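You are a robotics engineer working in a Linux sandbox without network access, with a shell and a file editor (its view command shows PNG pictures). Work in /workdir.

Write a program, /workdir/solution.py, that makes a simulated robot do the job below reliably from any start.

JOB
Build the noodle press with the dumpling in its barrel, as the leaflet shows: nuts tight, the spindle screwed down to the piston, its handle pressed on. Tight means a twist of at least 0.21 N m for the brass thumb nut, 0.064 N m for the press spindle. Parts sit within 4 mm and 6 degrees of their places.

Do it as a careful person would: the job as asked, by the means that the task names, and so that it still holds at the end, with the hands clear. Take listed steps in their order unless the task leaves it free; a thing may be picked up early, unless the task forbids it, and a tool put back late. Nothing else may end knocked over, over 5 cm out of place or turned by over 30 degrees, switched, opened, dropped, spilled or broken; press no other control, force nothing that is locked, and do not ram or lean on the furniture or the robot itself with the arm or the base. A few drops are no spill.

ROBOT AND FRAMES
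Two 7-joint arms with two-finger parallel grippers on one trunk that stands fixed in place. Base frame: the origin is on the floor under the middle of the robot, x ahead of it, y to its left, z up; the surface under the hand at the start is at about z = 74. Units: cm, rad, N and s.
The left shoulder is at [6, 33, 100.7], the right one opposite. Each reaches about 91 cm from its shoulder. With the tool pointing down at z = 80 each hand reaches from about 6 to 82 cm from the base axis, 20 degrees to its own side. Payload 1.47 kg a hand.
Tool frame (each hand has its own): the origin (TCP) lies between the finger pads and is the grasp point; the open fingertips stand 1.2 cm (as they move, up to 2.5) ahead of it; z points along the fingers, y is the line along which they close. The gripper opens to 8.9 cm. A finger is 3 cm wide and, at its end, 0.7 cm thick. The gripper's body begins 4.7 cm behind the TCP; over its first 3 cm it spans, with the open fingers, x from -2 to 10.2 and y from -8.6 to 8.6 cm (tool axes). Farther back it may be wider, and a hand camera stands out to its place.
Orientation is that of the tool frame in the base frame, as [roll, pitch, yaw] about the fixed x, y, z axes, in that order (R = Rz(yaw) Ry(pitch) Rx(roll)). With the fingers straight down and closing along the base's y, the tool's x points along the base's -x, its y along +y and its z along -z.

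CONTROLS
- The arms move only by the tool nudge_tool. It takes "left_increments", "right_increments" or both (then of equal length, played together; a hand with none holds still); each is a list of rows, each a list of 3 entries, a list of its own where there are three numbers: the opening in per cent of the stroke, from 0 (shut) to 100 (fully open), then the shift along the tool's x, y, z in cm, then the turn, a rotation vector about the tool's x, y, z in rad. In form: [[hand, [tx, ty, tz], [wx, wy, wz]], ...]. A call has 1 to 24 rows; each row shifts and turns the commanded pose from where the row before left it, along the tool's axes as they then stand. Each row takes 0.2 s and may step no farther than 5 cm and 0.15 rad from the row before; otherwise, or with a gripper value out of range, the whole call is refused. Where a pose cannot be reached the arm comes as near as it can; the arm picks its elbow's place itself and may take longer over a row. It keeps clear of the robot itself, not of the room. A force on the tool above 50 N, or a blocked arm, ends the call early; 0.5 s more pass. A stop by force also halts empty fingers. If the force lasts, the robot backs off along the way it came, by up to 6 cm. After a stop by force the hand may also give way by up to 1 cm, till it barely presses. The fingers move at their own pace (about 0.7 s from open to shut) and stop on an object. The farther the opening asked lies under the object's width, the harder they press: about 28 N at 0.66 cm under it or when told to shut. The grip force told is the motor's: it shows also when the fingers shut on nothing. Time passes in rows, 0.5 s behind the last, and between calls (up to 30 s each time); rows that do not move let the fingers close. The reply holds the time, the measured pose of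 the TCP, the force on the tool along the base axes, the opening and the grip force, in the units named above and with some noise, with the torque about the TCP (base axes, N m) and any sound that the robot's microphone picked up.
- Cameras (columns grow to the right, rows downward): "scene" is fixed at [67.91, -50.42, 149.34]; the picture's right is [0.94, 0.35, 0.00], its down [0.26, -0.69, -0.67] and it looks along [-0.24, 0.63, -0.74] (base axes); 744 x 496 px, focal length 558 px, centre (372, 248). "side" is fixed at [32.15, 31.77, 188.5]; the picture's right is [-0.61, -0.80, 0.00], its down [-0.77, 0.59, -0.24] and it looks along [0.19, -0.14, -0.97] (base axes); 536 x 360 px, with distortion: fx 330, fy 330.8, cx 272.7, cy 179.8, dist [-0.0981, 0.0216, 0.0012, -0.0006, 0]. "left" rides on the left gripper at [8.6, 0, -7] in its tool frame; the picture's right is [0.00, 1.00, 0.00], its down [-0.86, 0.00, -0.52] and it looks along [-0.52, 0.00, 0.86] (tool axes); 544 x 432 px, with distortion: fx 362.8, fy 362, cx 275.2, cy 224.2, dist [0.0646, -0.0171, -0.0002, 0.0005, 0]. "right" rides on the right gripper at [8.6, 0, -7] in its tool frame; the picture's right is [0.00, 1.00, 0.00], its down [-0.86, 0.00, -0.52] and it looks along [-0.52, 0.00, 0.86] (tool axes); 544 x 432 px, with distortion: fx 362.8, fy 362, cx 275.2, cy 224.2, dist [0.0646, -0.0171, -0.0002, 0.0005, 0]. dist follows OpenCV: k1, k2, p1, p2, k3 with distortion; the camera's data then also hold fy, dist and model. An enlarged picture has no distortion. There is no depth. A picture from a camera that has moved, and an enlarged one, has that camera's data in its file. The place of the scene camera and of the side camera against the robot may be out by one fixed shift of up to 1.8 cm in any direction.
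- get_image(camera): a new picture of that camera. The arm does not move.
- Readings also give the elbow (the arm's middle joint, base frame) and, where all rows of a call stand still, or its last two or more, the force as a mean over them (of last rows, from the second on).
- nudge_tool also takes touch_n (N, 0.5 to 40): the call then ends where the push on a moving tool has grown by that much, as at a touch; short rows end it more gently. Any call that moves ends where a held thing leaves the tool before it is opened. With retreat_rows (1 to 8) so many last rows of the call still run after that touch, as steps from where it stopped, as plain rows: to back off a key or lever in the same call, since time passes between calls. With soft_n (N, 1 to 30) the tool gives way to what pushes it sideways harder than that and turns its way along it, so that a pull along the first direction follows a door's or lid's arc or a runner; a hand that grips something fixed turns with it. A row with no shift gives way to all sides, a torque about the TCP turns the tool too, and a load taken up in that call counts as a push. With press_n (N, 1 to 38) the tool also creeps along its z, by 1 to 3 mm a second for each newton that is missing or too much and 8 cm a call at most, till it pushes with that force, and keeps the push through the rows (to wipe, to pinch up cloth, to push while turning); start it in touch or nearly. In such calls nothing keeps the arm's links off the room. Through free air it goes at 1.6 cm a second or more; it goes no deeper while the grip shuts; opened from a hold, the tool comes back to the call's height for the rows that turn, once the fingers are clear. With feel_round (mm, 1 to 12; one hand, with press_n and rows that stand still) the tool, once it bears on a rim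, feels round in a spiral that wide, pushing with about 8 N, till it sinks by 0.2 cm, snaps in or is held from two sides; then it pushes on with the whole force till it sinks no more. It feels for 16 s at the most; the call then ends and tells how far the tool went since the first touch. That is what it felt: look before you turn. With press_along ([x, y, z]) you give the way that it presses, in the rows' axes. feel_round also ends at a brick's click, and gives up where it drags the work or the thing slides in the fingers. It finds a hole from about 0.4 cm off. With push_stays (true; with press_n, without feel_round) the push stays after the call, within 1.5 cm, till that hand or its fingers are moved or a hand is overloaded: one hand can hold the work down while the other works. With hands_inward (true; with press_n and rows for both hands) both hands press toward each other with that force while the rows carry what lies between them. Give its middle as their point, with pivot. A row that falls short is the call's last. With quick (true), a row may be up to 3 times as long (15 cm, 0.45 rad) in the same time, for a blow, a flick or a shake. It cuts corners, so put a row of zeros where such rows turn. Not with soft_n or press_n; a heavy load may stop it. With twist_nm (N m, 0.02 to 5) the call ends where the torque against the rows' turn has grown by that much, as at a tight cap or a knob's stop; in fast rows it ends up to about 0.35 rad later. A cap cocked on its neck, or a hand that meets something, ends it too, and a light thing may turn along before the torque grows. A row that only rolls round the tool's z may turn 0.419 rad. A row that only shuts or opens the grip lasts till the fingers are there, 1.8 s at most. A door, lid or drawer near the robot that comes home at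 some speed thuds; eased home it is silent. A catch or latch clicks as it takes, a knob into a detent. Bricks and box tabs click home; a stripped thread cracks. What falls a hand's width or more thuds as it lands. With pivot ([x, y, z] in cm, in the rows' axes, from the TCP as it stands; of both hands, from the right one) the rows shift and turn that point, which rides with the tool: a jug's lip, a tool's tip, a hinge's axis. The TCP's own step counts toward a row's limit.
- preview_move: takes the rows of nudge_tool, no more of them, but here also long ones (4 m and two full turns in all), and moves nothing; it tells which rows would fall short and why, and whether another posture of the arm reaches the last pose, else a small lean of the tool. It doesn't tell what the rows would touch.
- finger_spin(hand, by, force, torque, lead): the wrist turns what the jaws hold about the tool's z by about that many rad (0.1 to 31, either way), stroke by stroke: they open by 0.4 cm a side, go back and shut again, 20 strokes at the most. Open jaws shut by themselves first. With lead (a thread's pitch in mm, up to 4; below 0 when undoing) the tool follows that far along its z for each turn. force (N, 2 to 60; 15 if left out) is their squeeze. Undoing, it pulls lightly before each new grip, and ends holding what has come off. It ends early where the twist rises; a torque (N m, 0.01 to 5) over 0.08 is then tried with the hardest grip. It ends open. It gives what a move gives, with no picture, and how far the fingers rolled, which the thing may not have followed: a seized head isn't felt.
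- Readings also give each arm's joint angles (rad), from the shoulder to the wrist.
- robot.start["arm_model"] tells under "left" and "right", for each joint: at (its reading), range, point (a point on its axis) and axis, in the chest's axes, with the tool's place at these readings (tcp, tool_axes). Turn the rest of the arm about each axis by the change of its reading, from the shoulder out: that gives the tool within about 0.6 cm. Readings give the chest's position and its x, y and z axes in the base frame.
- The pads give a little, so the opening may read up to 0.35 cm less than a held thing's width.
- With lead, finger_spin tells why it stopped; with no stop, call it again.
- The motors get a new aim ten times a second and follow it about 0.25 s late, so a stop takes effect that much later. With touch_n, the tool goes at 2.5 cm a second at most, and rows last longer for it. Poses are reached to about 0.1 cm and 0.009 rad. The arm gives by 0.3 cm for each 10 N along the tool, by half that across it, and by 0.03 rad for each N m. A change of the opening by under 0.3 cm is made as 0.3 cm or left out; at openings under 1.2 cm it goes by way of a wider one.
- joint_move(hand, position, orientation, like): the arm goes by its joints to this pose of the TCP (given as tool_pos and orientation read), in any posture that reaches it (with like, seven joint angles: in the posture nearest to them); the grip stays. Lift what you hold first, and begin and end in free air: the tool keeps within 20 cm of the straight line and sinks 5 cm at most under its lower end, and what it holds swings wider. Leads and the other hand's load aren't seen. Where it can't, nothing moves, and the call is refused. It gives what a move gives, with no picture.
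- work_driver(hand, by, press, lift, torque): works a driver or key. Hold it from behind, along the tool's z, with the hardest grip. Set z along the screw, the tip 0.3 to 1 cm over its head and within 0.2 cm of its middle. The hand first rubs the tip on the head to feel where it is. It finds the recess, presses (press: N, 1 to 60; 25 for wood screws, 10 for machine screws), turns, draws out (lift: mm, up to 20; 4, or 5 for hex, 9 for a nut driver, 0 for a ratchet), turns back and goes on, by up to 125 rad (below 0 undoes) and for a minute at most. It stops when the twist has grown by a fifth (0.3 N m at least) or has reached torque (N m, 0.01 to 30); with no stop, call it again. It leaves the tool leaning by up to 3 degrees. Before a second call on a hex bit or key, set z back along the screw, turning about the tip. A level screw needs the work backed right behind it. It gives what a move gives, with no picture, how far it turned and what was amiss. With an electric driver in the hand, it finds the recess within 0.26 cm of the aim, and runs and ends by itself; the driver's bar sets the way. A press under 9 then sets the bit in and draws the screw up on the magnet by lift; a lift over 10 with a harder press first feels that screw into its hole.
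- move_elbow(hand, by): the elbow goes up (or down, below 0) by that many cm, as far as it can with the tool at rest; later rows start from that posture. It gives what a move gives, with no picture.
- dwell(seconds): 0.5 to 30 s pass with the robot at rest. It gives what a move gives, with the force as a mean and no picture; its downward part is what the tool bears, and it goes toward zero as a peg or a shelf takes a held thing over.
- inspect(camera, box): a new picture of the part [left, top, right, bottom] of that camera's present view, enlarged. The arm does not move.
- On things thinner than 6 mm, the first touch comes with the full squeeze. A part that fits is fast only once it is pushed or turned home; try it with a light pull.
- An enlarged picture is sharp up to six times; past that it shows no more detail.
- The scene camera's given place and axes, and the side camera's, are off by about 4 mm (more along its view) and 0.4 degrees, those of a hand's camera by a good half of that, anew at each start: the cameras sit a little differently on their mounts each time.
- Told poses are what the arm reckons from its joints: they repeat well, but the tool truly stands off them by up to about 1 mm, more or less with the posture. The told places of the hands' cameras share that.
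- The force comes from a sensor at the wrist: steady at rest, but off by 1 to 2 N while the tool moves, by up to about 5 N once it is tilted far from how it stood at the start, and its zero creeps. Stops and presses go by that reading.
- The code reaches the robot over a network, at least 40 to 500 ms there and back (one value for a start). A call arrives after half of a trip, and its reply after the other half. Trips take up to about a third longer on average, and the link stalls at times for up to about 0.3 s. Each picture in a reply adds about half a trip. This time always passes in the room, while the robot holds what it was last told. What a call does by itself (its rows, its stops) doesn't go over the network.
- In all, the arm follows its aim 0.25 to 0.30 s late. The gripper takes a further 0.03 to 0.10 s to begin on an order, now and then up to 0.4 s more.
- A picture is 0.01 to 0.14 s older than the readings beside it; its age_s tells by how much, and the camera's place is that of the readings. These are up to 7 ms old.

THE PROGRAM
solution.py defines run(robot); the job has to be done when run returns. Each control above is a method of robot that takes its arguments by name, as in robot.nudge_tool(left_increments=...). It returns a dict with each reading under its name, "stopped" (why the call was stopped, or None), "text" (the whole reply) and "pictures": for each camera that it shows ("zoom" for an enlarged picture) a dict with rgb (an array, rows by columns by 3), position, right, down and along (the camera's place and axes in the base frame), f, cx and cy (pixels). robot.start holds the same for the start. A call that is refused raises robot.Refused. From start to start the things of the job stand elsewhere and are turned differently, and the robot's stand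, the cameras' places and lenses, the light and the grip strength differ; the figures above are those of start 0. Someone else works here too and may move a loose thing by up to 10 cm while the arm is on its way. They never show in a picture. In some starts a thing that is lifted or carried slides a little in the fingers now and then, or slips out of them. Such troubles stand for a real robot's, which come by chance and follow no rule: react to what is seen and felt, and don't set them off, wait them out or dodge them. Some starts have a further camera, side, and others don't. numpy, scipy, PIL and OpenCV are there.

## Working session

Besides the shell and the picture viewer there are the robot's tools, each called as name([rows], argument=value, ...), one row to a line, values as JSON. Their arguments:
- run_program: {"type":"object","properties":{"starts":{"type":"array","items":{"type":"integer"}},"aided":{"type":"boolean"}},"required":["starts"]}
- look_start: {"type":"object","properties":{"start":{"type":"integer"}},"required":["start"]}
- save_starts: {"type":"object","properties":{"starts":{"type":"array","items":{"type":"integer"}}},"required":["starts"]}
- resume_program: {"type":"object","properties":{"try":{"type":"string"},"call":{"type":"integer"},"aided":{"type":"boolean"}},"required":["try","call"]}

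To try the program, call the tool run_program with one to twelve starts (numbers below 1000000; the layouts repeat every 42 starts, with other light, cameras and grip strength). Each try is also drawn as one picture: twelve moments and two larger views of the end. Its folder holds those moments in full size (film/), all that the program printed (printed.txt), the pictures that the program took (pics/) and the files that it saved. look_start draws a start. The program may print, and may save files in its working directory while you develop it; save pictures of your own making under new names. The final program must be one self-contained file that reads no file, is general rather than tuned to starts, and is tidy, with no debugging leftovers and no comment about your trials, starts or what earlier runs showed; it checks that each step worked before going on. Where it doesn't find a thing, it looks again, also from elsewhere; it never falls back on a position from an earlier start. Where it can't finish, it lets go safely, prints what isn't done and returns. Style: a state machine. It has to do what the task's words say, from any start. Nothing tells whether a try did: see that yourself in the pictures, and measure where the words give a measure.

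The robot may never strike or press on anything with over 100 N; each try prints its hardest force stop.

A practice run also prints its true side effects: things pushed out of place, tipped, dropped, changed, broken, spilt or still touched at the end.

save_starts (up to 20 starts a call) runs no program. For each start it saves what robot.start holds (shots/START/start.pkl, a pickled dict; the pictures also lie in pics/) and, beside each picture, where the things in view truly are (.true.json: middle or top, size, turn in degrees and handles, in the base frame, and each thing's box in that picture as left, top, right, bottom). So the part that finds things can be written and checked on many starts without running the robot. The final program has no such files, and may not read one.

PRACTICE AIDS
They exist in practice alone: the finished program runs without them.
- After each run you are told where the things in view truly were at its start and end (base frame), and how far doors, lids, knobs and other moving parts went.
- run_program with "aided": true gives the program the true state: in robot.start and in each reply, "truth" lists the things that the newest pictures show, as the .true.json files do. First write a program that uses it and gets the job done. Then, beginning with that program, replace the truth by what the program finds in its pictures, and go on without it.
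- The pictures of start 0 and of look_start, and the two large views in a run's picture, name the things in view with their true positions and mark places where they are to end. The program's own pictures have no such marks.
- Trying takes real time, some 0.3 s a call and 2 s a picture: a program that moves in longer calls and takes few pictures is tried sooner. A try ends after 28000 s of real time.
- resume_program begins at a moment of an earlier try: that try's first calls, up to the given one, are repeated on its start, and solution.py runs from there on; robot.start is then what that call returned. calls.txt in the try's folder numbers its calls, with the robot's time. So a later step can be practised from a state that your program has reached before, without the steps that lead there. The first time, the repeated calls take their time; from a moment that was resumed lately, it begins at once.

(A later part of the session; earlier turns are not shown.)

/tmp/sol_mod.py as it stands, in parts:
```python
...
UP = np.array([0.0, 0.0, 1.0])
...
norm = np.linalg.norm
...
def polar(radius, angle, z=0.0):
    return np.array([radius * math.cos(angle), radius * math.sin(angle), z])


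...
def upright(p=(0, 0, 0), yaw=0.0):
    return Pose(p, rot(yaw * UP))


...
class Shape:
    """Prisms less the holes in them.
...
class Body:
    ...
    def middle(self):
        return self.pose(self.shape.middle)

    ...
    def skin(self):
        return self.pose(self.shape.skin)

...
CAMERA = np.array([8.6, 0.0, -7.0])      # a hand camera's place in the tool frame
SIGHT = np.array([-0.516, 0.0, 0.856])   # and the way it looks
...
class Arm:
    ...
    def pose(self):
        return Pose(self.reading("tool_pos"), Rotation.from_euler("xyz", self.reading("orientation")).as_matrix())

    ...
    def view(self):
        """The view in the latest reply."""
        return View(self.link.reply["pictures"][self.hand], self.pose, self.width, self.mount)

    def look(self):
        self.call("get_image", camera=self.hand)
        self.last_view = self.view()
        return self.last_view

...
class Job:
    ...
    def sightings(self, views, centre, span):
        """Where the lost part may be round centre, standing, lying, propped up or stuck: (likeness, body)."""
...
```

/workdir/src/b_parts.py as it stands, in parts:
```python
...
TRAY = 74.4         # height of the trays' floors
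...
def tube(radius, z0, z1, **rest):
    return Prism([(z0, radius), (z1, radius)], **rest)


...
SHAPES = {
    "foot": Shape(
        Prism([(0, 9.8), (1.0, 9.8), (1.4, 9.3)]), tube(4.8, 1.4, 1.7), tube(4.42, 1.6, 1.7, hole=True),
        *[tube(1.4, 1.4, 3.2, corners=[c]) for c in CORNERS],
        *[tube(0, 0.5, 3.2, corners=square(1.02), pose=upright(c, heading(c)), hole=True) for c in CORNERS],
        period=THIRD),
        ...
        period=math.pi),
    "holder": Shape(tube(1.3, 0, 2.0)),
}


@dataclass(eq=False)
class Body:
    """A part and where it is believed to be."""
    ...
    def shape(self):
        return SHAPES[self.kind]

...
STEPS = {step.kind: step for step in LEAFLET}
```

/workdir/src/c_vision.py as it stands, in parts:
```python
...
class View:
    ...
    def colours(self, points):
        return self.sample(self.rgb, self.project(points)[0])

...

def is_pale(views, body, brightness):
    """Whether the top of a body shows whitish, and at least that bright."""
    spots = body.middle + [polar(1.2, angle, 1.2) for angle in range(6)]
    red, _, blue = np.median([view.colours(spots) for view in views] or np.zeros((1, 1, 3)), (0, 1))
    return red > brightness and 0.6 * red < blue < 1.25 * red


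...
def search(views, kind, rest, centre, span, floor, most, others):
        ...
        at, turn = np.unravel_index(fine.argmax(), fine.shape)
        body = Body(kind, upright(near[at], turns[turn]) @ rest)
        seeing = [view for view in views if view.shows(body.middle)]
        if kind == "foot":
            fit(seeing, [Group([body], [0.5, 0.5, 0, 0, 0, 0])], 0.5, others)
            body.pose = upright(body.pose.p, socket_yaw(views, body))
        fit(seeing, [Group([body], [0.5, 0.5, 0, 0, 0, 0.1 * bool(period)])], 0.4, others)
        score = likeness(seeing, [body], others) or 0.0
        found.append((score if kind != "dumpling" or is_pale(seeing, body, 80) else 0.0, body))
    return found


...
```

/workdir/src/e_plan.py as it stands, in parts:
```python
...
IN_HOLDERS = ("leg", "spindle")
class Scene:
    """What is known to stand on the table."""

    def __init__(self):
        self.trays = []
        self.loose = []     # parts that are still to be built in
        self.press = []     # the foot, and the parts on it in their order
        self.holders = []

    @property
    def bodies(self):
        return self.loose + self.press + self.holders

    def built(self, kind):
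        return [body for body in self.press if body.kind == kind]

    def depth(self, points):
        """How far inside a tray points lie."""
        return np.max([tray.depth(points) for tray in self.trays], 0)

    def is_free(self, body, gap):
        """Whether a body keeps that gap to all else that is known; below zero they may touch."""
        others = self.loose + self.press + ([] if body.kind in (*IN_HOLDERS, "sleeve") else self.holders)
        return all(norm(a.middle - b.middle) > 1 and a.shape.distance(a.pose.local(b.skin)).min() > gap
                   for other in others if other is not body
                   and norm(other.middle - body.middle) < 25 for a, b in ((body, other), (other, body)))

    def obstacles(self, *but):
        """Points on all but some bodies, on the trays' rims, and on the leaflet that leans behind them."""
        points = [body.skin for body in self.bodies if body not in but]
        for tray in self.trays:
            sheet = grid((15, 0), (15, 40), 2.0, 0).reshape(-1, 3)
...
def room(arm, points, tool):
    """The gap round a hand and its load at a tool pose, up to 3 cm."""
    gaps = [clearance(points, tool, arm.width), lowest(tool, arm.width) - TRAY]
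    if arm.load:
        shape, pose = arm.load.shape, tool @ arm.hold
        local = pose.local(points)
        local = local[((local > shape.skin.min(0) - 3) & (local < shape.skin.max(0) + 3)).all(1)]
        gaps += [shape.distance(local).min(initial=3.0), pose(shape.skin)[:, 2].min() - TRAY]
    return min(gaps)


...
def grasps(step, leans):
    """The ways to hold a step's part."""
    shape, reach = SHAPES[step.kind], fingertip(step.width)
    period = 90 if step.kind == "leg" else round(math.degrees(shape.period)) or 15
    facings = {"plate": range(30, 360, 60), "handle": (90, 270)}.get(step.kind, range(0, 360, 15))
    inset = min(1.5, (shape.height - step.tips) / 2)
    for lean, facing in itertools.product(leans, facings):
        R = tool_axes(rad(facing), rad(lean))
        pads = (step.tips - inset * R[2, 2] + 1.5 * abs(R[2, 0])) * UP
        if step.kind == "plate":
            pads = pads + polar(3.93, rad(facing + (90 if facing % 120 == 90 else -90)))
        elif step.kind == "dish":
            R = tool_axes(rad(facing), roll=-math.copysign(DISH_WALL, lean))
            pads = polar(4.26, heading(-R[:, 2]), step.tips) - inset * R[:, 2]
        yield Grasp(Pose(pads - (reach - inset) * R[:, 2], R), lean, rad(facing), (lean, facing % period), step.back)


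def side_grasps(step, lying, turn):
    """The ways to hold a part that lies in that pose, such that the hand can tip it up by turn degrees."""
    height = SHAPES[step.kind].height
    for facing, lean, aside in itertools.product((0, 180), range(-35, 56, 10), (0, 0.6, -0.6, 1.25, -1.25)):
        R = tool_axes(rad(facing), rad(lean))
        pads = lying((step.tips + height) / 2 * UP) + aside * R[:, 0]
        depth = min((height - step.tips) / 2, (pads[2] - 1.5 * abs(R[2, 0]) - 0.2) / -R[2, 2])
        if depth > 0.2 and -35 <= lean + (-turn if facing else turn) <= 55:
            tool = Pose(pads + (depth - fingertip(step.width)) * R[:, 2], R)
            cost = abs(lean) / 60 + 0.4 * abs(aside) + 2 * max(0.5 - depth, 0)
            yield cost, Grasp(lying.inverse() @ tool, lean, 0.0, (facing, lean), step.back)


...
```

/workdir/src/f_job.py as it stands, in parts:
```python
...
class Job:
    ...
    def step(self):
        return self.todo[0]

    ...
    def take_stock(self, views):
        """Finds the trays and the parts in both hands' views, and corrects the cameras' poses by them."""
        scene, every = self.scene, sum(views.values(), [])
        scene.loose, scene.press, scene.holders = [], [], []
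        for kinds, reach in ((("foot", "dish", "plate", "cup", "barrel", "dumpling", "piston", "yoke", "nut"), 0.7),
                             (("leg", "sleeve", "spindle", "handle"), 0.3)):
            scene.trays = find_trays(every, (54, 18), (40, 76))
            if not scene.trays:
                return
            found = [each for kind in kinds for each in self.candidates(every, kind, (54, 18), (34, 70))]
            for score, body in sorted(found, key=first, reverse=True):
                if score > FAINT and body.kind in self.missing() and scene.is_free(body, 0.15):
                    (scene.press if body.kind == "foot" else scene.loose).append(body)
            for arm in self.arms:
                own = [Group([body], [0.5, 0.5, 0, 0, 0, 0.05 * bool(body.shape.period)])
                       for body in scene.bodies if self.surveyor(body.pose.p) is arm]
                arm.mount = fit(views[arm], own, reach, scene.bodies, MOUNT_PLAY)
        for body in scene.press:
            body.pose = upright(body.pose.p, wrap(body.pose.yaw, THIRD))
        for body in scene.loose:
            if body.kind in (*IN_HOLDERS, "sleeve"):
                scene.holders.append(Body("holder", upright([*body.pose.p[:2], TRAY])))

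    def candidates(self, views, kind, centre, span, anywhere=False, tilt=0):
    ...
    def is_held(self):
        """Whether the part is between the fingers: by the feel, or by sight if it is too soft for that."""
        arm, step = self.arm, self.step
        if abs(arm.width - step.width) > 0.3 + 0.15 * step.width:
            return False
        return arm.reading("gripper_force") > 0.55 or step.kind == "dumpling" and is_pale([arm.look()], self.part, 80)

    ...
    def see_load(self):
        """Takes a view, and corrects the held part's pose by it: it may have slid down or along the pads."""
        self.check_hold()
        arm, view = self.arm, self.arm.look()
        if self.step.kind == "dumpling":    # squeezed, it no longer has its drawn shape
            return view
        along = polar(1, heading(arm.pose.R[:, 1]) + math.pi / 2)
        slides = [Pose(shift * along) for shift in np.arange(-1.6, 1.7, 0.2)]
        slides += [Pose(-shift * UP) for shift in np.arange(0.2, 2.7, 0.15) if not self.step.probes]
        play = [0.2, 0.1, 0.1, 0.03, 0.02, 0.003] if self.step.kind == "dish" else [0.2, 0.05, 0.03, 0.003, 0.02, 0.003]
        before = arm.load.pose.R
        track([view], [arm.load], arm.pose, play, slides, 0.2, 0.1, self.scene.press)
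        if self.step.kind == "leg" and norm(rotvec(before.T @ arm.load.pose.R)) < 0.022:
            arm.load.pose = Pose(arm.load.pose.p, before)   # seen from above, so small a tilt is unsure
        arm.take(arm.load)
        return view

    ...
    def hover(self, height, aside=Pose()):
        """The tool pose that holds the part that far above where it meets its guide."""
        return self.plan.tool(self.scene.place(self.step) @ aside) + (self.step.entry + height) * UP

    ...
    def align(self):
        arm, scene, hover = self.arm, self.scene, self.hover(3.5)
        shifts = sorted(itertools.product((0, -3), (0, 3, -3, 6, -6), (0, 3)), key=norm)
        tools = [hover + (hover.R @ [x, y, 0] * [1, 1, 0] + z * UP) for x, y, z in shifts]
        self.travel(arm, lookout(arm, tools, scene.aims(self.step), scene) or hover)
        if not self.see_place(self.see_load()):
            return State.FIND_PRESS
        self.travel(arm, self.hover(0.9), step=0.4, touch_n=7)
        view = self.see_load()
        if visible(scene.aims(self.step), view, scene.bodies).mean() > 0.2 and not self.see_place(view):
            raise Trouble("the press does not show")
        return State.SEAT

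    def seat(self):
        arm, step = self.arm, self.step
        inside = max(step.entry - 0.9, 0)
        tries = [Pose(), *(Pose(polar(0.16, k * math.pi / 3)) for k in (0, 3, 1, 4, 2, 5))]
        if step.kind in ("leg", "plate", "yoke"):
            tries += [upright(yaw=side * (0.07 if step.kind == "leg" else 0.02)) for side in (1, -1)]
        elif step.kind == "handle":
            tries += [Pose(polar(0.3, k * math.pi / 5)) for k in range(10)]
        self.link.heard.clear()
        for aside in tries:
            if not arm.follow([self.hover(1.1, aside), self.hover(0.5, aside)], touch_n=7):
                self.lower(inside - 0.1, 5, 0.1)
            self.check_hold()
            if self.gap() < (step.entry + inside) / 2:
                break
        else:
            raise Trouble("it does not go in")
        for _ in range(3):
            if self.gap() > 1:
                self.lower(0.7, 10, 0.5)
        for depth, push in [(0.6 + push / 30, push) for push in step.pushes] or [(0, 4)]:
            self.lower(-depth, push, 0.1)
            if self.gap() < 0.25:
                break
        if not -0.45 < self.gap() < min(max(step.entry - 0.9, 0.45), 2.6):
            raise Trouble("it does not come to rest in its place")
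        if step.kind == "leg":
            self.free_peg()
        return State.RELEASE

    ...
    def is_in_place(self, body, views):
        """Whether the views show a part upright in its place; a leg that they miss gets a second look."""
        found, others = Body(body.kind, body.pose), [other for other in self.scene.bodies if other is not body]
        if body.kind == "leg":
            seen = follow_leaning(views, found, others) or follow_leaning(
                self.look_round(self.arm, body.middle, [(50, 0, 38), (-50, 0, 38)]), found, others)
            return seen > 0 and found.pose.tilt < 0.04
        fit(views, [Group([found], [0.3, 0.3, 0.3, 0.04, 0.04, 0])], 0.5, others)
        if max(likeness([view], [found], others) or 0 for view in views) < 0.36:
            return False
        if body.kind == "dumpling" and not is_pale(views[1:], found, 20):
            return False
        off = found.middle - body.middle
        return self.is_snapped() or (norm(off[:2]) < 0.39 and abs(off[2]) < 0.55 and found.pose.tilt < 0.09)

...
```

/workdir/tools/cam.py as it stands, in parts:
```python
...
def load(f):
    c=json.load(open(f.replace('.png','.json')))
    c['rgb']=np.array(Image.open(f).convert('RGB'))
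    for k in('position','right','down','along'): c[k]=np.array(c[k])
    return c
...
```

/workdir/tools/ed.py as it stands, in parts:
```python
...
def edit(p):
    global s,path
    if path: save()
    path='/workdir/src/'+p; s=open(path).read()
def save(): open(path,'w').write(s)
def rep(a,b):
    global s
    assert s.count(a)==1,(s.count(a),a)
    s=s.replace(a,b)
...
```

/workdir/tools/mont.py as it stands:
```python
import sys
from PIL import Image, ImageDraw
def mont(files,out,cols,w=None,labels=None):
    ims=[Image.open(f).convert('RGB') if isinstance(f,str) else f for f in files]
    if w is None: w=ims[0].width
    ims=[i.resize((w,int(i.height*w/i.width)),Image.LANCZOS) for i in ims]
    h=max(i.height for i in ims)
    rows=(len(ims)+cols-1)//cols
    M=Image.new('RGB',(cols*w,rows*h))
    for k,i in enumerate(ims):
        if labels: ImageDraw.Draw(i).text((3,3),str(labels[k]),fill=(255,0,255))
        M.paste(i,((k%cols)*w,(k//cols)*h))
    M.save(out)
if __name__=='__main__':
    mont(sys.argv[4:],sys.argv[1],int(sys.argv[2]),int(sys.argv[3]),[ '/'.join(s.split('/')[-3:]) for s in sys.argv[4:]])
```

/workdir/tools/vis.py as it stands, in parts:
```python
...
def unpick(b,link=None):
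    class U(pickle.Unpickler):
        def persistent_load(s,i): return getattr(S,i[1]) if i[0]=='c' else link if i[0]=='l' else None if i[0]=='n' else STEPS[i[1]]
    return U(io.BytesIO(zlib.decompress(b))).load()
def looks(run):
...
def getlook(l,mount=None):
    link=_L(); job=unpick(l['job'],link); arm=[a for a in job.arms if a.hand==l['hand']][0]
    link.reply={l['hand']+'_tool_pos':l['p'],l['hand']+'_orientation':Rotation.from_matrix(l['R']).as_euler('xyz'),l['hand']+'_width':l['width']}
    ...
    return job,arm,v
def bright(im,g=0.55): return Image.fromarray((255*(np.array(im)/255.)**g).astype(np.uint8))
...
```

View /tmp/o.png

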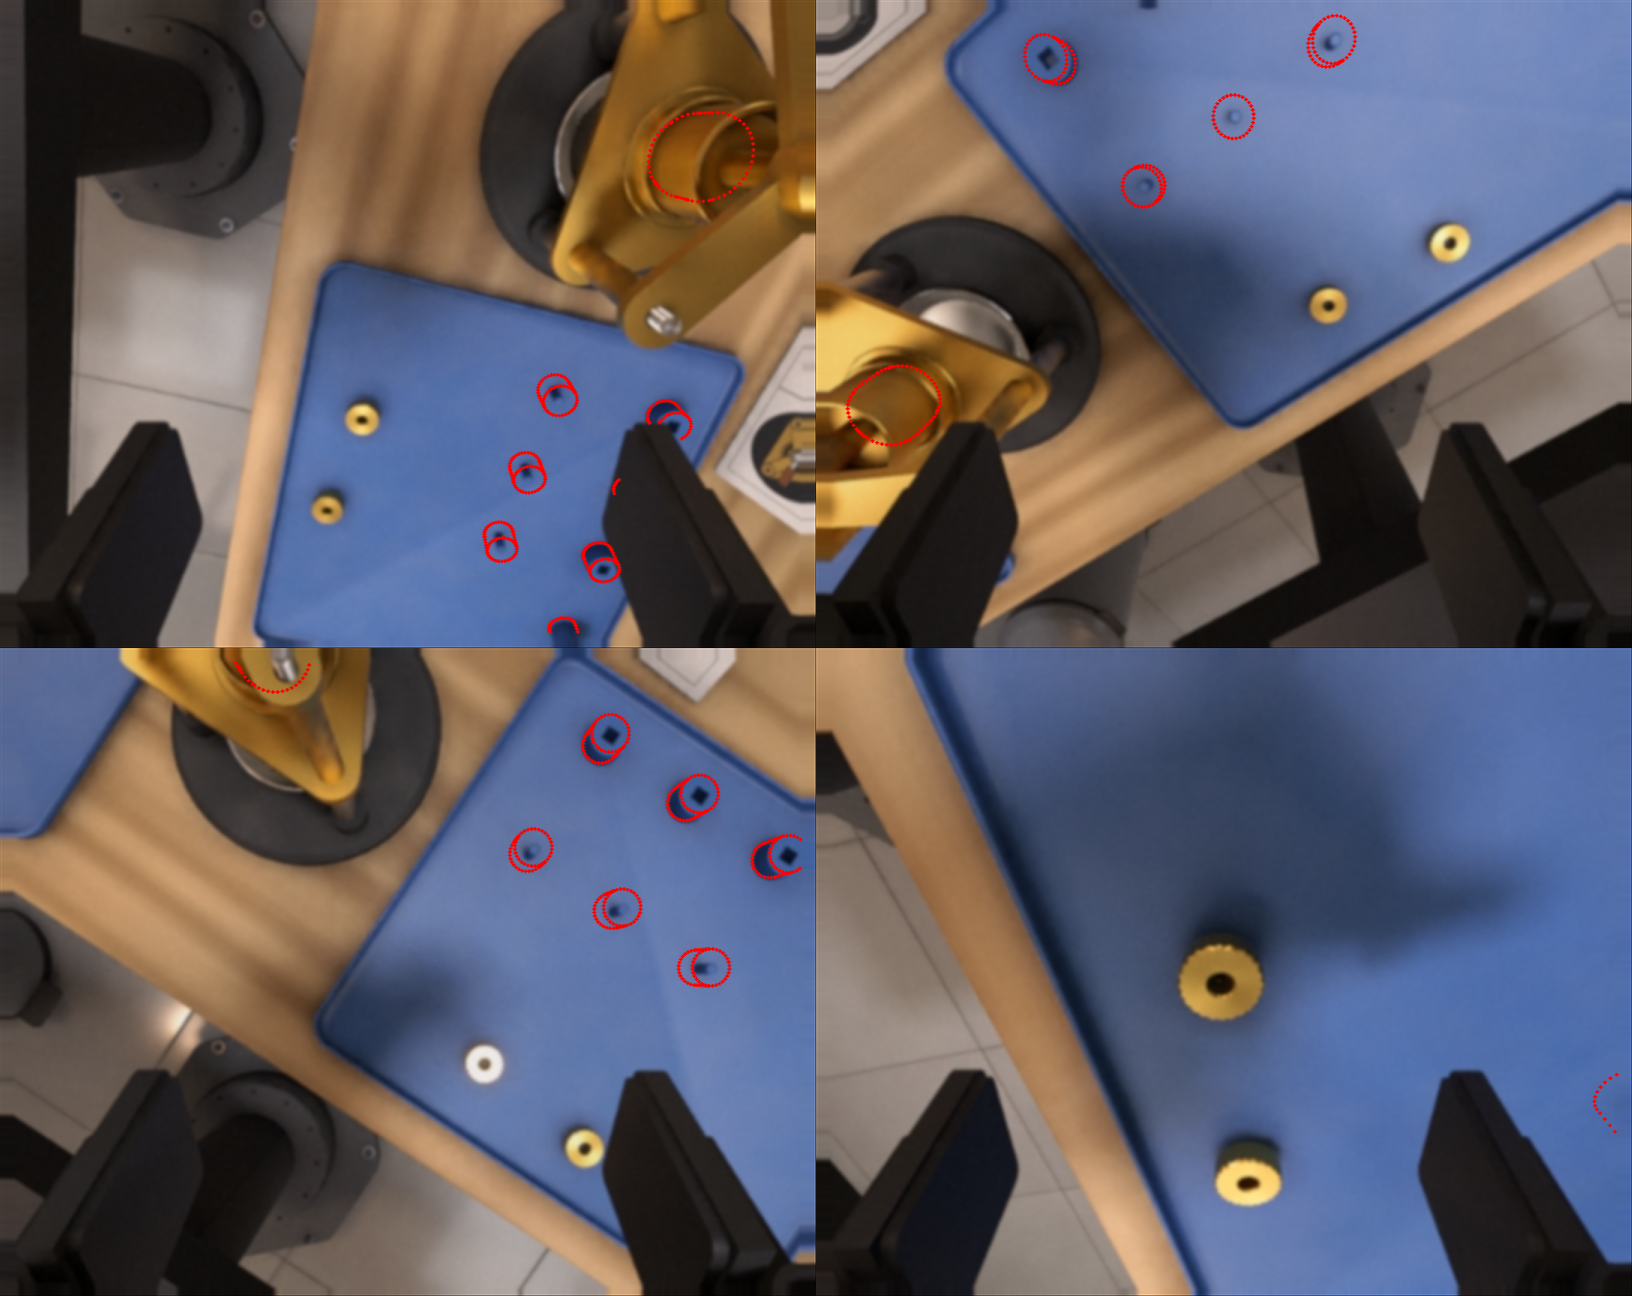

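```bash
cd /workdir && cp -r src /tmp/src_051 && cat > /tmp/e1.py <<'E'
from ed import *
import ed
edit('b_parts.py')
rep('''    "holder": Shape(tube(1.3, 0, 2.0)),
}
''','''    "holder": Shape(tube(1.3, 0, 2.0)),
    "pin": Shape(tube(0.4, 0, 2.0)),
}
STANDS = {"leg": "holder", "spindle": "holder", "sleeve": "pin"}    # what keeps the slim parts upright on the tray
''')
rep('''    @property
    def back(self):
        """How far along its axis the hand comes in on the part."""
        return SHAPES[self.kind].height - self.tips + 2.5
''','''    @property
    def overlap(self):
        """How far the fingers reach down the part, and so how far it can slide in them."""
        return SHAPES[self.kind].height - self.tips

    @property
    def back(self):
        """How far along its axis the hand comes in on the part."""
        return self.overlap + 2.5

    @property
    def sag(self):
        """The extra room that is kept under a long part, which may have slid unseen."""
        return 2.0 if self.overlap > 2.5 else 0.0
''')
edit('c_vision.py')
rep('''def is_pale(views, body, brightness):
    """Whether the top of a body shows whitish, and at least that bright."""
    spots = body.middle + [polar(1.2, angle, 1.2) for angle in range(6)]
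    red, _, blue = np.median([view.colours(spots) for view in views] or np.zeros((1, 1, 3)), (0, 1))
    return red > brightness and 0.6 * red < blue < 1.25 * red
''','''def is_pale(views, body, in_brass=False):
    """Whether the top of a body shows whitish; brass round it makes it darker and yellower."""
    spots = body.middle + [polar(1.2, angle, 1.2) for angle in range(6)]
    red, _, blue = np.median([view.colours(spots) for view in views] or np.zeros((1, 1, 3)), (0, 1))
    brightness, blueness = (10, 0.43) if in_brass else (80, 0.6)
    return red > brightness and blueness * red < blue < 1.25 * red
''')
rep('is_pale(seeing, body, 80)','is_pale(seeing, body)')
edit('e_plan.py')
rep('''([] if body.kind in (*IN_HOLDERS, "sleeve") else self.holders)''','''([] if body.kind in STANDS else self.holders)''')
rep('''        shape, pose = arm.load.shape, tool @ arm.hold
        local = pose.local(points)
''','''        shape, pose = arm.load.shape, tool @ arm.hold + -STEPS[arm.load.kind].sag * UP
        local = pose.local(points)
''')
rep('''    inset = min(1.5, (shape.height - step.tips) / 2)''','''    inset = min(1.5, step.overlap / 2)''')
rep('''        depth = min((height - step.tips) / 2, (pads''','''        depth = min(step.overlap / 2, (pads''')
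rep('''    height = SHAPES[step.kind].height
    for facing, lean, aside in''','''    for facing, lean, aside in''')
rep('''lying((step.tips + height) / 2 * UP)''','''lying((step.tips + step.overlap / 2) * UP)''')
edit('f_job.py')
rep('''        for body in scene.loose:
            if body.kind in (*IN_HOLDERS, "sleeve"):
                scene.holders.append(Body("holder", upright([*body.pose.p[:2], TRAY])))
''','''        scene.holders = [Body(STANDS[body.kind], upright([*body.pose.p[:2], TRAY]))
                         for body in scene.loose if body.kind in STANDS]
''')
rep('is_pale([arm.look()], self.part, 80)','is_pale([arm.look()], self.part)')
rep('np.arange(0.2, 2.7, 0.15) if not self.step.probes]','np.arange(0.2, self.step.overlap, 0.15) if not self.step.probes]')
rep('self.arm, self.scene, self.hover(3.5)','self.arm, self.scene, self.hover(3.5 + self.step.sag)')
rep('min(max(step.entry - 0.9, 0.45), 2.6)','max(min(step.entry - 0.9, step.overlap + 0.2), 0.45)')
rep('''        if body.kind == "dumpling" and not is_pale(views[1:], found, 20):
            return False
''','''        if body.kind == "dumpling":
            return is_pale(views[1:], found, in_brass=True)
''')
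save()
E
PYTHONPATH=tools:$PYTHONPATH python3 /tmp/e1.py; grep -n "2.6\b" src/f_job.py
```

```text
(no output)
```

```bash
cd /workdir && sed -i 's/max(min(step.entry - 0.9, step.overlap + 0.2), 0.45)/min(max(step.entry - 0.9, 0.45), 3.7)/' src/f_job.py && cat > tools/close_sets.py <<'E'
from vis import *
# collects the close looks of SEARCH: (run, call, kind, spot, truth)
out=[]
for run in sorted(os.path.basename(d) for d in glob.glob('/workdir/runs/05[01]_*')):
    L=list(looks(run).values())
    for a,b in zip(L,L[1:]):
        if a['state']==b['state']=='SEARCH' and b['n']-a['n']<5:
            c=[l['p']+l['R']@CAMERA for l in (a,b)]; d=[l['R']@SIGHT for l in (a,b)]
            A=sum(np.eye(3)-np.outer(x,x)/(x@x) for x in d); B=sum((np.eye(3)-np.outer(x,x)/(x@x))@p for x,p in zip(d,c))
            s=np.linalg.solve(A,B); ds=[norm(s-p) for p in c]
            miss=max(norm(np.cross(s-p,x)) for x,p in zip(d,c))
            if miss<0.5 and abs(s[2]-74.4)>0.15 and 73<s[2]<100:
                job=unpick(b['job'],None); k=job.step.kind
                T=[t for l in (a,b) for t in l['truth'] if t['name'].endswith(k) and norm(np.array(t['centre'])-s)<6]
                out.append(dict(run=run,n=b['n'],kind=k,spot=s,looks=[a,b],truth=T[0] if T else None))
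                print(run,b['n'],k,s.round(1),np.round(ds),(T[0]['centre'],T[0]['tilt']) if T else None)
pickle.dump(out,open('/tmp/close.pkl','wb'))
E
PYTHONPATH=tools:$PYTHONPATH python3 tools/close_sets.py | awk '{print}' | cut -c1-140 > /tmp/cs.txt; grep -c . /tmp/cs.txt; grep -v None /tmp/cs.txt
```

```text
282
051_start0 131 plate [51.5 65.  74.8] [32. 33.] ([53.5, 64.9, 74.8], 0)
051_start0 352 piston [54.  -8.5 76.9] [20. 20.] ([54.2, -8.5, 77.0], 0)
051_start1 137 plate [46.  47.1 74.8] [33. 33.] ([47.9, 47.1, 74.8], 0)
051_start1 229 dumpling [56.7 10.  85.9] [29. 24.] ([56.6, 10.0, 85.3], 0)
051_start1 231 dumpling [56.5 10.  85.2] [25. 25.] ([56.6, 10.0, 85.3], 0)
051_start1 241 dumpling [56.6 10.  85.6] [29. 25.] ([56.6, 10.0, 85.3], 0)
051_start1 243 dumpling [56.6 10.  85.6] [25. 25.] ([56.6, 10.0, 85.3], 0)
051_start1 253 dumpling [56.6  9.9 84.9] [29. 26.] ([56.6, 10.0, 85.3], 0)
051_start1 255 dumpling [56.6 10.1 85.2] [25. 25.] ([56.6, 10.0, 85.3], 0)
051_start1 265 dumpling [56.6 10.  85.1] [29. 25.] ([56.6, 10.0, 85.3], 0)
051_start1 267 dumpling [56.5 10.1 84.8] [26. 26.] ([56.6, 10.0, 85.3], 0)
051_start1 296 piston [ 46.6 -13.   76.9] [20. 20.] ([46.7, -12.9, 77.0], 0)
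051_start1 407 yoke [60.6 50.5 75.2] [32. 32.] ([62.4, 50.5, 75.4], 0)
051_start1 469 nut [ 43.2 -14.2  75.2] [18. 18.] ([43.3, -14.1, 75.1], 0)
051_start2 47 dish [53.  42.1 75. ] [26. 26.] ([53.0, 42.0, 75.2], 0)
051_start2 70 dish [53.2 41.9 75.3] [25. 25.] ([53.1, 41.7, 75.2], 0)
051_start3 50 dish [52.9 36.2 75.6] [25. 25.] ([53.1, 36.3, 75.8], 9)
051_start3 222 dumpling [46.6 11.  76.6] [19. 19.] ([44.5, 5.5, 76.7], 49)
051_start3 280 dumpling [44.3  5.3 76.4] [19. 19.] ([44.5, 5.5, 76.7], 49)
051_start3 421 yoke [62.5 39.1 76.2] [32. 32.] ([64.6, 39.1, 76.5], 11)
051_start4 40 dish [41.3 46.  74.2] [42. 42.] ([41.4, 45.8, 75.2], 0)
051_start4 42 dish [41.2 46.2 73.7] [43. 41.] ([41.4, 45.8, 75.2], 0)
051_start4 45 dish [41.3 46.2 75.8] [39. 25.] ([41.4, 45.8, 75.2], 0)
051_start4 47 dish [41.3 46.  75.5] [25. 25.] ([41.4, 45.8, 75.2], 0)
051_start5 138 plate [39.9 53.8 75.4] [33. 32.] ([41.5, 54.9, 75.3], 5)
051_start5 220 cup [59.3 26.7 84.2] [30. 21.] ([59.0, 26.6, 83.6], 16)
051_start5 222 cup [59.  26.7 83.7] [22. 22.] ([59.0, 26.6, 83.6], 16)
051_start6 51 dish [48.2 22.5 75.8] [26. 26.] ([48.4, 22.4, 76.1], 6)
051_start6 169 cup [51.6 19.  74.6] [42. 42.] ([53.4, 23.5, 76.3], 14)
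051_start6 171 cup [51.7 19.  74.9] [41. 39.] ([53.4, 23.5, 76.3], 14)
051_start6 176 cup [53.2 23.3 75.4] [22. 22.] ([53.4, 23.5, 76.3], 14)
051_start6 189 cup [53.6 23.8 74.7] [42. 42.] ([53.4, 23.5, 76.3], 14)
051_start6 194 cup [53.7 23.8 76.8] [38. 21.] ([53.4, 23.5, 76.3], 14)
051_start6 196 cup [53.2 23.3 75.7] [22. 22.] ([53.4, 23.5, 76.3], 14)
051_start6 214 cup [53.7 23.6 74.8] [42. 42.] ([53.4, 23.5, 76.3], 14)
051_start6 216 cup [53.5 23.6 74.9] [42. 39.] ([53.4, 23.5, 76.3], 14)
051_start6 219 cup [53.4 23.5 75.9] [38. 22.] ([53.4, 23.5, 76.3], 14)
051_start6 221 cup [53.3 23.3 75.5] [22. 22.] ([53.4, 23.5, 76.3], 14)
051_start6 236 cup [53.  23.4 73.8] [43. 41.] ([53.4, 23.6, 76.3], 13)
051_start6 239 cup [53.1 23.4 75.3] [39. 23.] ([53.4, 23.6, 76.3], 13)
051_start6 241 cup [53.2 23.4 75.6] [22. 22.] ([53.4, 23.6, 76.3], 13)
051_start7 50 dish [40.  23.7 75.7] [25. 25.] ([39.9, 23.8, 75.7], 12)
051_start7 173 cup [38.8 28.5 74. ] [42. 43.] ([40.5, 31.1, 76.2], 20)
051_start7 175 cup [38.9 28.3 74.6] [42. 40.] ([40.5, 31.1, 76.2], 20)
051_start7 181 cup [40.6 31.1 75. ] [22. 22.] ([40.5, 31.1, 76.2], 20)
051_start7 246 dumpling [ 39.4 -20.2  76.1] [19. 19.] ([39.4, -20.2, 76.1], 0)
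051_start7 357 sleeve [ 49.7 -11.4  74.7] [42. 40.] ([52.7, -13.5, 79.1], 0)
051_start8 193 dumpling [ 43.9 -27.9  74.1] [42. 40.] ([43.9, -28.0, 76.1], 0)
051_start8 196 dumpling [ 44.  -27.9  76. ] [38. 19.] ([43.9, -28.0, 76.1], 0)
051_start8 198 dumpling [ 44. -28.  76.] [19. 19.] ([43.9, -28.0, 76.1], 0)
051_start8 223 dumpling [49.  -5.4 76.2] [19. 19.] ([48.8, -5.5, 76.1], 180)
051_start8 261 piston [ 49.7 -13.5  74.1] [42. 42.] ([49.3, -18.3, 77.0], 0)
051_start8 268 piston [ 49.3 -18.3  76.9] [20. 20.] ([49.3, -18.3, 77.0], 0)
051_start8 580 nut [42.9 -9.6 76. ] [18. 18.] ([42.2, -10.9, 75.1], 0)
051_start8 661 nut [42.8 -9.9 75.9] [18. 18.] ([42.2, -10.9, 75.1], 0)
051_start9 50 dish [38.1 27.  76.4] [25. 25.] ([38.0, 26.9, 76.5], 26)
051_start9 220 dish [38.2 27.  76.5] [25. 25.] ([38.0, 26.9, 76.5], 26)
051_start9 327 plate [37.5 52.4 74.7] [33. 33.] ([39.2, 52.3, 74.8], 0)
```

```bash
cd /workdir && cat > tools/close_eval.py <<'E'
from vis import *
import multiprocessing as mp
C=pickle.load(open('/tmp/close.pkl','rb'))
def dist(c): return [norm(c['spot']-(l['p']+l['R']@CAMERA)) for l in c['looks']]
C=[c for c in C if max(dist(c))<34 and abs(dist(c)[0]-dist(c)[1])<3.5 and c['kind']!='sleeve']
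sel=sys.argv[1]
if sel=='true': C=[c for c in C if c['truth'] or c['kind'] in('handle',) or (c['run'],c['n']) in (('051_start8',716),('050_start84',0))]
elif sel=='false': C=[c for c in C if not c['truth']]
else: C=[c for c in C if f"{c['run']}:{c['n']}" in sys.argv[1:]]
def one(c):
    cv2.setNumThreads(1)
    vs=[getlook(l) for l in c['looks']]; job=vs[1][0]
    job.scene.holders=[Body('pin',h.pose) if h.kind=='holder' and h.pose.p[0]<np.max([g.pose.p[0] for g in job.scene.holders])-5 else h for h in job.scene.holders]
    if job.part not in job.scene.loose: job.scene.loose.append(job.part)
    t=time.time(); f=sorted(job.sightings([v[2] for v in vs],c['spot'],3),key=first,reverse=True)
    T=c['truth']
    def d(s,b): return f"{s:.2f} {b.middle.round(1)} t{b.pose.tilt*57.3:.0f} lo{b.skin[:,2].min():.2f}"
    out=[]
    for s,b in f:
        if all(abs(b.pose.tilt-o.pose.tilt)>0.15 or norm(b.middle-o.middle)>0.5 for _,o in out): out.append((s,b))
    return f"{c['run']}:{c['n']} {c['kind']} {(T['centre'],T['tilt']) if T else None} {time.time()-t:.0f}s | "+' | '.join(d(*e) for e in out[:3 if sel!='false' else 1])
with mp.Pool(2) as p:
    for r in p.imap(one,C): print(r,flush=True)
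E
OMP_NUM_THREADS=1 PYTHONPATH=tools:$PYTHONPATH python3 tools/close_eval.py true 2>&1 | sed -e 's/  */ /g' -e 's/\[ /[/g' -e 's/ \]/]/g'
```

```text
051_start0:131 plate ([53.5, 64.9, 74.8], 0) 3s | 0.92 [51.6 64.9 74.8] t0 lo74.40 | 0.35 [51. 64.9 74.8] t3 lo74.07 | 0.35 [52.1 65.3 74.8] t2 lo74.17
051_start0:352 piston ([54.2, -8.5, 77.0], 0) 4s | 0.82 [54.1 -8.5 77.] t0 lo74.40 | 0.45 [53.2 -9.5 74.9] t137 lo72.46 | 0.38 [52.8 -7.9 76.1] t111 lo74.40
051_start1:137 plate ([47.9, 47.1, 74.8], 0) 3s | 0.92 [46.1 47.1 74.8] t0 lo74.40 | 0.44 [46.4 47.5 75.] t11 lo73.56 | 0.30 [47.1 47.7 74.8] t0 lo74.40
051_start1:231 dumpling ([56.6, 10.0, 85.3], 0) 2s | 0.86 [56.5 10.1 84.9] t1 lo83.18 | 0.00 [54.7 10.9 77.1] t0 lo75.40 | 0.00 [54.8 10.9 77.5] t90 lo75.40
051_start1:243 dumpling ([56.6, 10.0, 85.3], 0) 2s | 0.83 [56.5 10.1 84.8] t0 lo83.05 | 0.00 [55.3 10.6 77.1] t0 lo75.40 | 0.00 [55.4 10.6 77.5] t90 lo75.40
051_start1:255 dumpling ([56.6, 10.0, 85.3], 0) 2s | 0.85 [56.5 10. 84.9] t0 lo83.22 | 0.00 [55. 10.8 77.1] t0 lo75.40 | 0.00 [57.2 11.4 77.1] t0 lo75.40
051_start1:267 dumpling ([56.6, 10.0, 85.3], 0) 2s | 0.81 [56.4 10.1 84.7] t0 lo83.01 | 0.00 [55.4 10.5 77.1] t0 lo75.40 | 0.00 [54.7 10.7 77.5] t90 lo75.40
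051_start1:296 piston ([46.7, -12.9, 77.0], 0) 4s | 0.79 [46.7 -13. 77.] t0 lo74.40 | 0.38 [45.6 -12.3 76.1] t111 lo74.40 | 0.31 [47. -12.4 77.2] t18 lo74.06
051_start1:407 yoke ([62.4, 50.5, 75.4], 0) 3s | 0.82 [60.6 50.5 75.4] t0 lo74.40 | 0.19 [59.2 52.9 75.4] t0 lo74.40 | 0.19 [57.8 50.5 75.4] t0 lo74.40
051_start1:469 nut ([43.3, -14.1, 75.1], 0) 4s | 0.81 [43.2 -14.2 75.1] t0 lo74.40 | 0.43 [43.2 -14.2 75.1] t180 lo74.40 | 0.36 [43.2 -14.7 75.8] t69 lo74.53
051_start1:600 handle None 3s | 0.58 [64.5 27.9 75.6] t0 lo74.40 | 0.11 [65.8 29.5 75.6] t0 lo74.40 | 0.10 [65.2 25.8 75.6] t0 lo74.40
051_start2:47 dish ([53.0, 42.0, 75.2], 0) 2s | 0.87 [53.1 42.1 75.2] t0 lo74.40 | 0.45 [54. 43. 76.7] t8 lo75.31 | 0.34 [54.2 42. 75.5] t19 lo73.28
051_start2:70 dish ([53.1, 41.7, 75.2], 0) 2s | 0.88 [53.2 41.8 75.2] t0 lo74.40 | 0.60 [53.5 42.2 75.4] t10 lo73.83 | 0.33 [54.5 41.6 75.7] t19 lo73.57
051_start3:50 dish ([53.1, 36.3, 75.8], 9) 2s | 0.79 [53. 36.1 75.8] t8 lo74.39 | 0.33 [52.2 37.2 74.8] t0 lo74.00
051_start3:222 dumpling ([44.5, 5.5, 76.7], 49) 3s | 0.27 [45.7 9.9 76.] t17 lo73.98 | 0.10 [44.1 10.3 76.1] t0 lo74.40 | 0.00 [46.1 9.9 76.1] t0 lo74.40
051_start3:280 dumpling ([44.5, 5.5, 76.7], 49) 3s | 0.68 [44.4 5.4 76.6] t89 lo74.57 | 0.63 [44.5 5.3 76.7] t2 lo75.00 | 0.11 [43.8 4.2 76.5] t90 lo74.40
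051_start3:421 yoke ([64.6, 39.1, 76.5], 11) 3s | 0.72 [62.7 39. 76.6] t11 lo74.47 | 0.17 [60.9 41.9 75.4] t0 lo74.40
051_start4:47 dish ([41.4, 45.8, 75.2], 0) 2s | 0.90 [41.3 45.9 75.3] t0 lo74.46 | 0.61 [41.5 46.5 75.4] t12 lo73.71 | 0.38 [40.2 45.2 75.4] t23 lo72.95
051_start5:138 plate ([41.5, 54.9, 75.3], 5) 3s | 0.82 [39.9 53.8 75.4] t4 lo74.50 | 0.69 [39.9 53.5 74.8] t0 lo74.40 | 0.45 [39.4 54. 74.6] t25 lo71.86
051_start5:222 cup ([59.0, 26.6, 83.6], 16) 6s | 0.66 [58.9 26.5 83.9] t15 lo81.98 | 0.45 [61.2 24.2 78.6] t109 lo75.40 | 0.33 [59.4 29.4 78.6] t109 lo75.40
051_start6:51 dish ([48.4, 22.4, 76.1], 6) 2s | 0.85 [48.3 22.4 76.2] t6 lo74.95 | 0.42 [48.3 23.4 74.8] t7 lo73.42 | 0.38 [49.2 23. 76.3] t17 lo74.20
051_start6:176 cup ([53.4, 23.5, 76.3], 14) 6s | 0.80 [53.3 23.4 75.8] t170 lo74.10 | 0.80 [53.3 23.5 75.6] t180 lo74.40 | 0.76 [53.3 23.4 76.2] t8 lo74.64
051_start6:196 cup ([53.4, 23.5, 76.3], 14) 6s | 0.89 [53.3 23.4 75.7] t170 lo74.04 | 0.81 [53.3 23.5 75.6] t180 lo74.40 | 0.76 [53.3 23.5 76.2] t7 lo74.66
051_start6:221 cup ([53.4, 23.5, 76.3], 14) 6s | 0.88 [53.3 23.4 75.8] t170 lo74.07 | 0.80 [53.3 23.5 75.6] t180 lo74.40 | 0.77 [53.3 23.4 76.2] t8 lo74.62
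051_start6:241 cup ([53.4, 23.6, 76.3], 13) 6s | 0.89 [53.3 23.5 75.9] t168 lo74.16 | 0.81 [53.3 23.6 75.6] t180 lo74.40 | 0.77 [53.3 23.6 76.2] t7 lo74.66
051_start7:50 dish ([39.9, 23.8, 75.7], 12) 2s | 0.83 [39.9 23.7 75.7] t12 lo74.04
051_start7:181 cup ([40.5, 31.1, 76.2], 20) 6s | 0.77 [40.5 31. 76.1] t20 lo73.95 | 0.74 [40.5 31.1 75.9] t162 lo73.89 | 0.66 [40.4 30.6 75.2] t180 lo74.00
051_start7:246 dumpling ([39.4, -20.2, 76.1], 0) 4s | 0.95 [39.4 -20.1 76.1] t0 lo74.40 | 0.70 [39.4 -20.2 76.2] t22 lo74.16 | 0.67 [39.6 -20.1 76.5] t90 lo74.40
051_start8:198 dumpling ([43.9, -28.0, 76.1], 0) 3s | 0.92 [43.9 -28. 76.1] t0 lo74.40 | 0.72 [43.8 -28. 76.1] t19 lo74.11 | 0.67 [44.1 -28. 76.5] t90 lo74.40
051_start8:223 dumpling ([48.8, -5.5, 76.1], 180) 3s | 0.95 [48.7 -5.5 76.1] t0 lo74.40 | 0.78 [48.9 -5.5 76.3] t14 lo74.32 | 0.73 [48.9 -5.5 76.4] t85 lo74.22
051_start8:268 piston ([49.3, -18.3, 77.0], 0) 4s | 0.82 [49.3 -18.3 77.] t0 lo74.40 | 0.32 [49.5 -17.6 77.2] t16 lo74.06 | 0.32 [48.3 -17.5 76.1] t111 lo74.40
051_start8:580 nut ([42.2, -10.9, 75.1], 0) 4s | 0.14 [39.8 -12.3 75.7] t90 lo74.40 | 0.13 [40.1 -8.4 75.1] t0 lo74.40 | 0.11 [39.9 -9.4 75.7] t90 lo74.40
051_start8:661 nut ([42.2, -10.9, 75.1], 0) 4s | 0.13 [40. -8.7 75.1] t0 lo74.40 | 0.13 [39.8 -12.1 75.7] t90 lo74.40 | 0.11 [40. -8.7 75.1] t180 lo74.40
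051_start8:716 nut None 3s | 0.76 [47. -2.2 74.8] t0 lo74.11 | 0.75 [47. -2.3 75.1] t180 lo74.40 | 0.28 [47.1 -2.7 75.7] t90 lo74.40
051_start9:50 dish ([38.0, 26.9, 76.5], 26) 2s | 0.79 [38.1 27. 76.5] t25 lo73.95
051_start9:220 dish ([38.0, 26.9, 76.5], 26) 2s | 0.80 [38.1 27. 76.5] t26 lo73.92
051_start9:327 plate ([39.2, 52.3, 74.8], 0) 3s | 0.91 [37.5 52.3 74.8] t0 lo74.40 | 0.47 [37.5 52.8 74.9] t2 lo74.26 | 0.43 [36.8 52.7 74.7] t17 lo72.01
```

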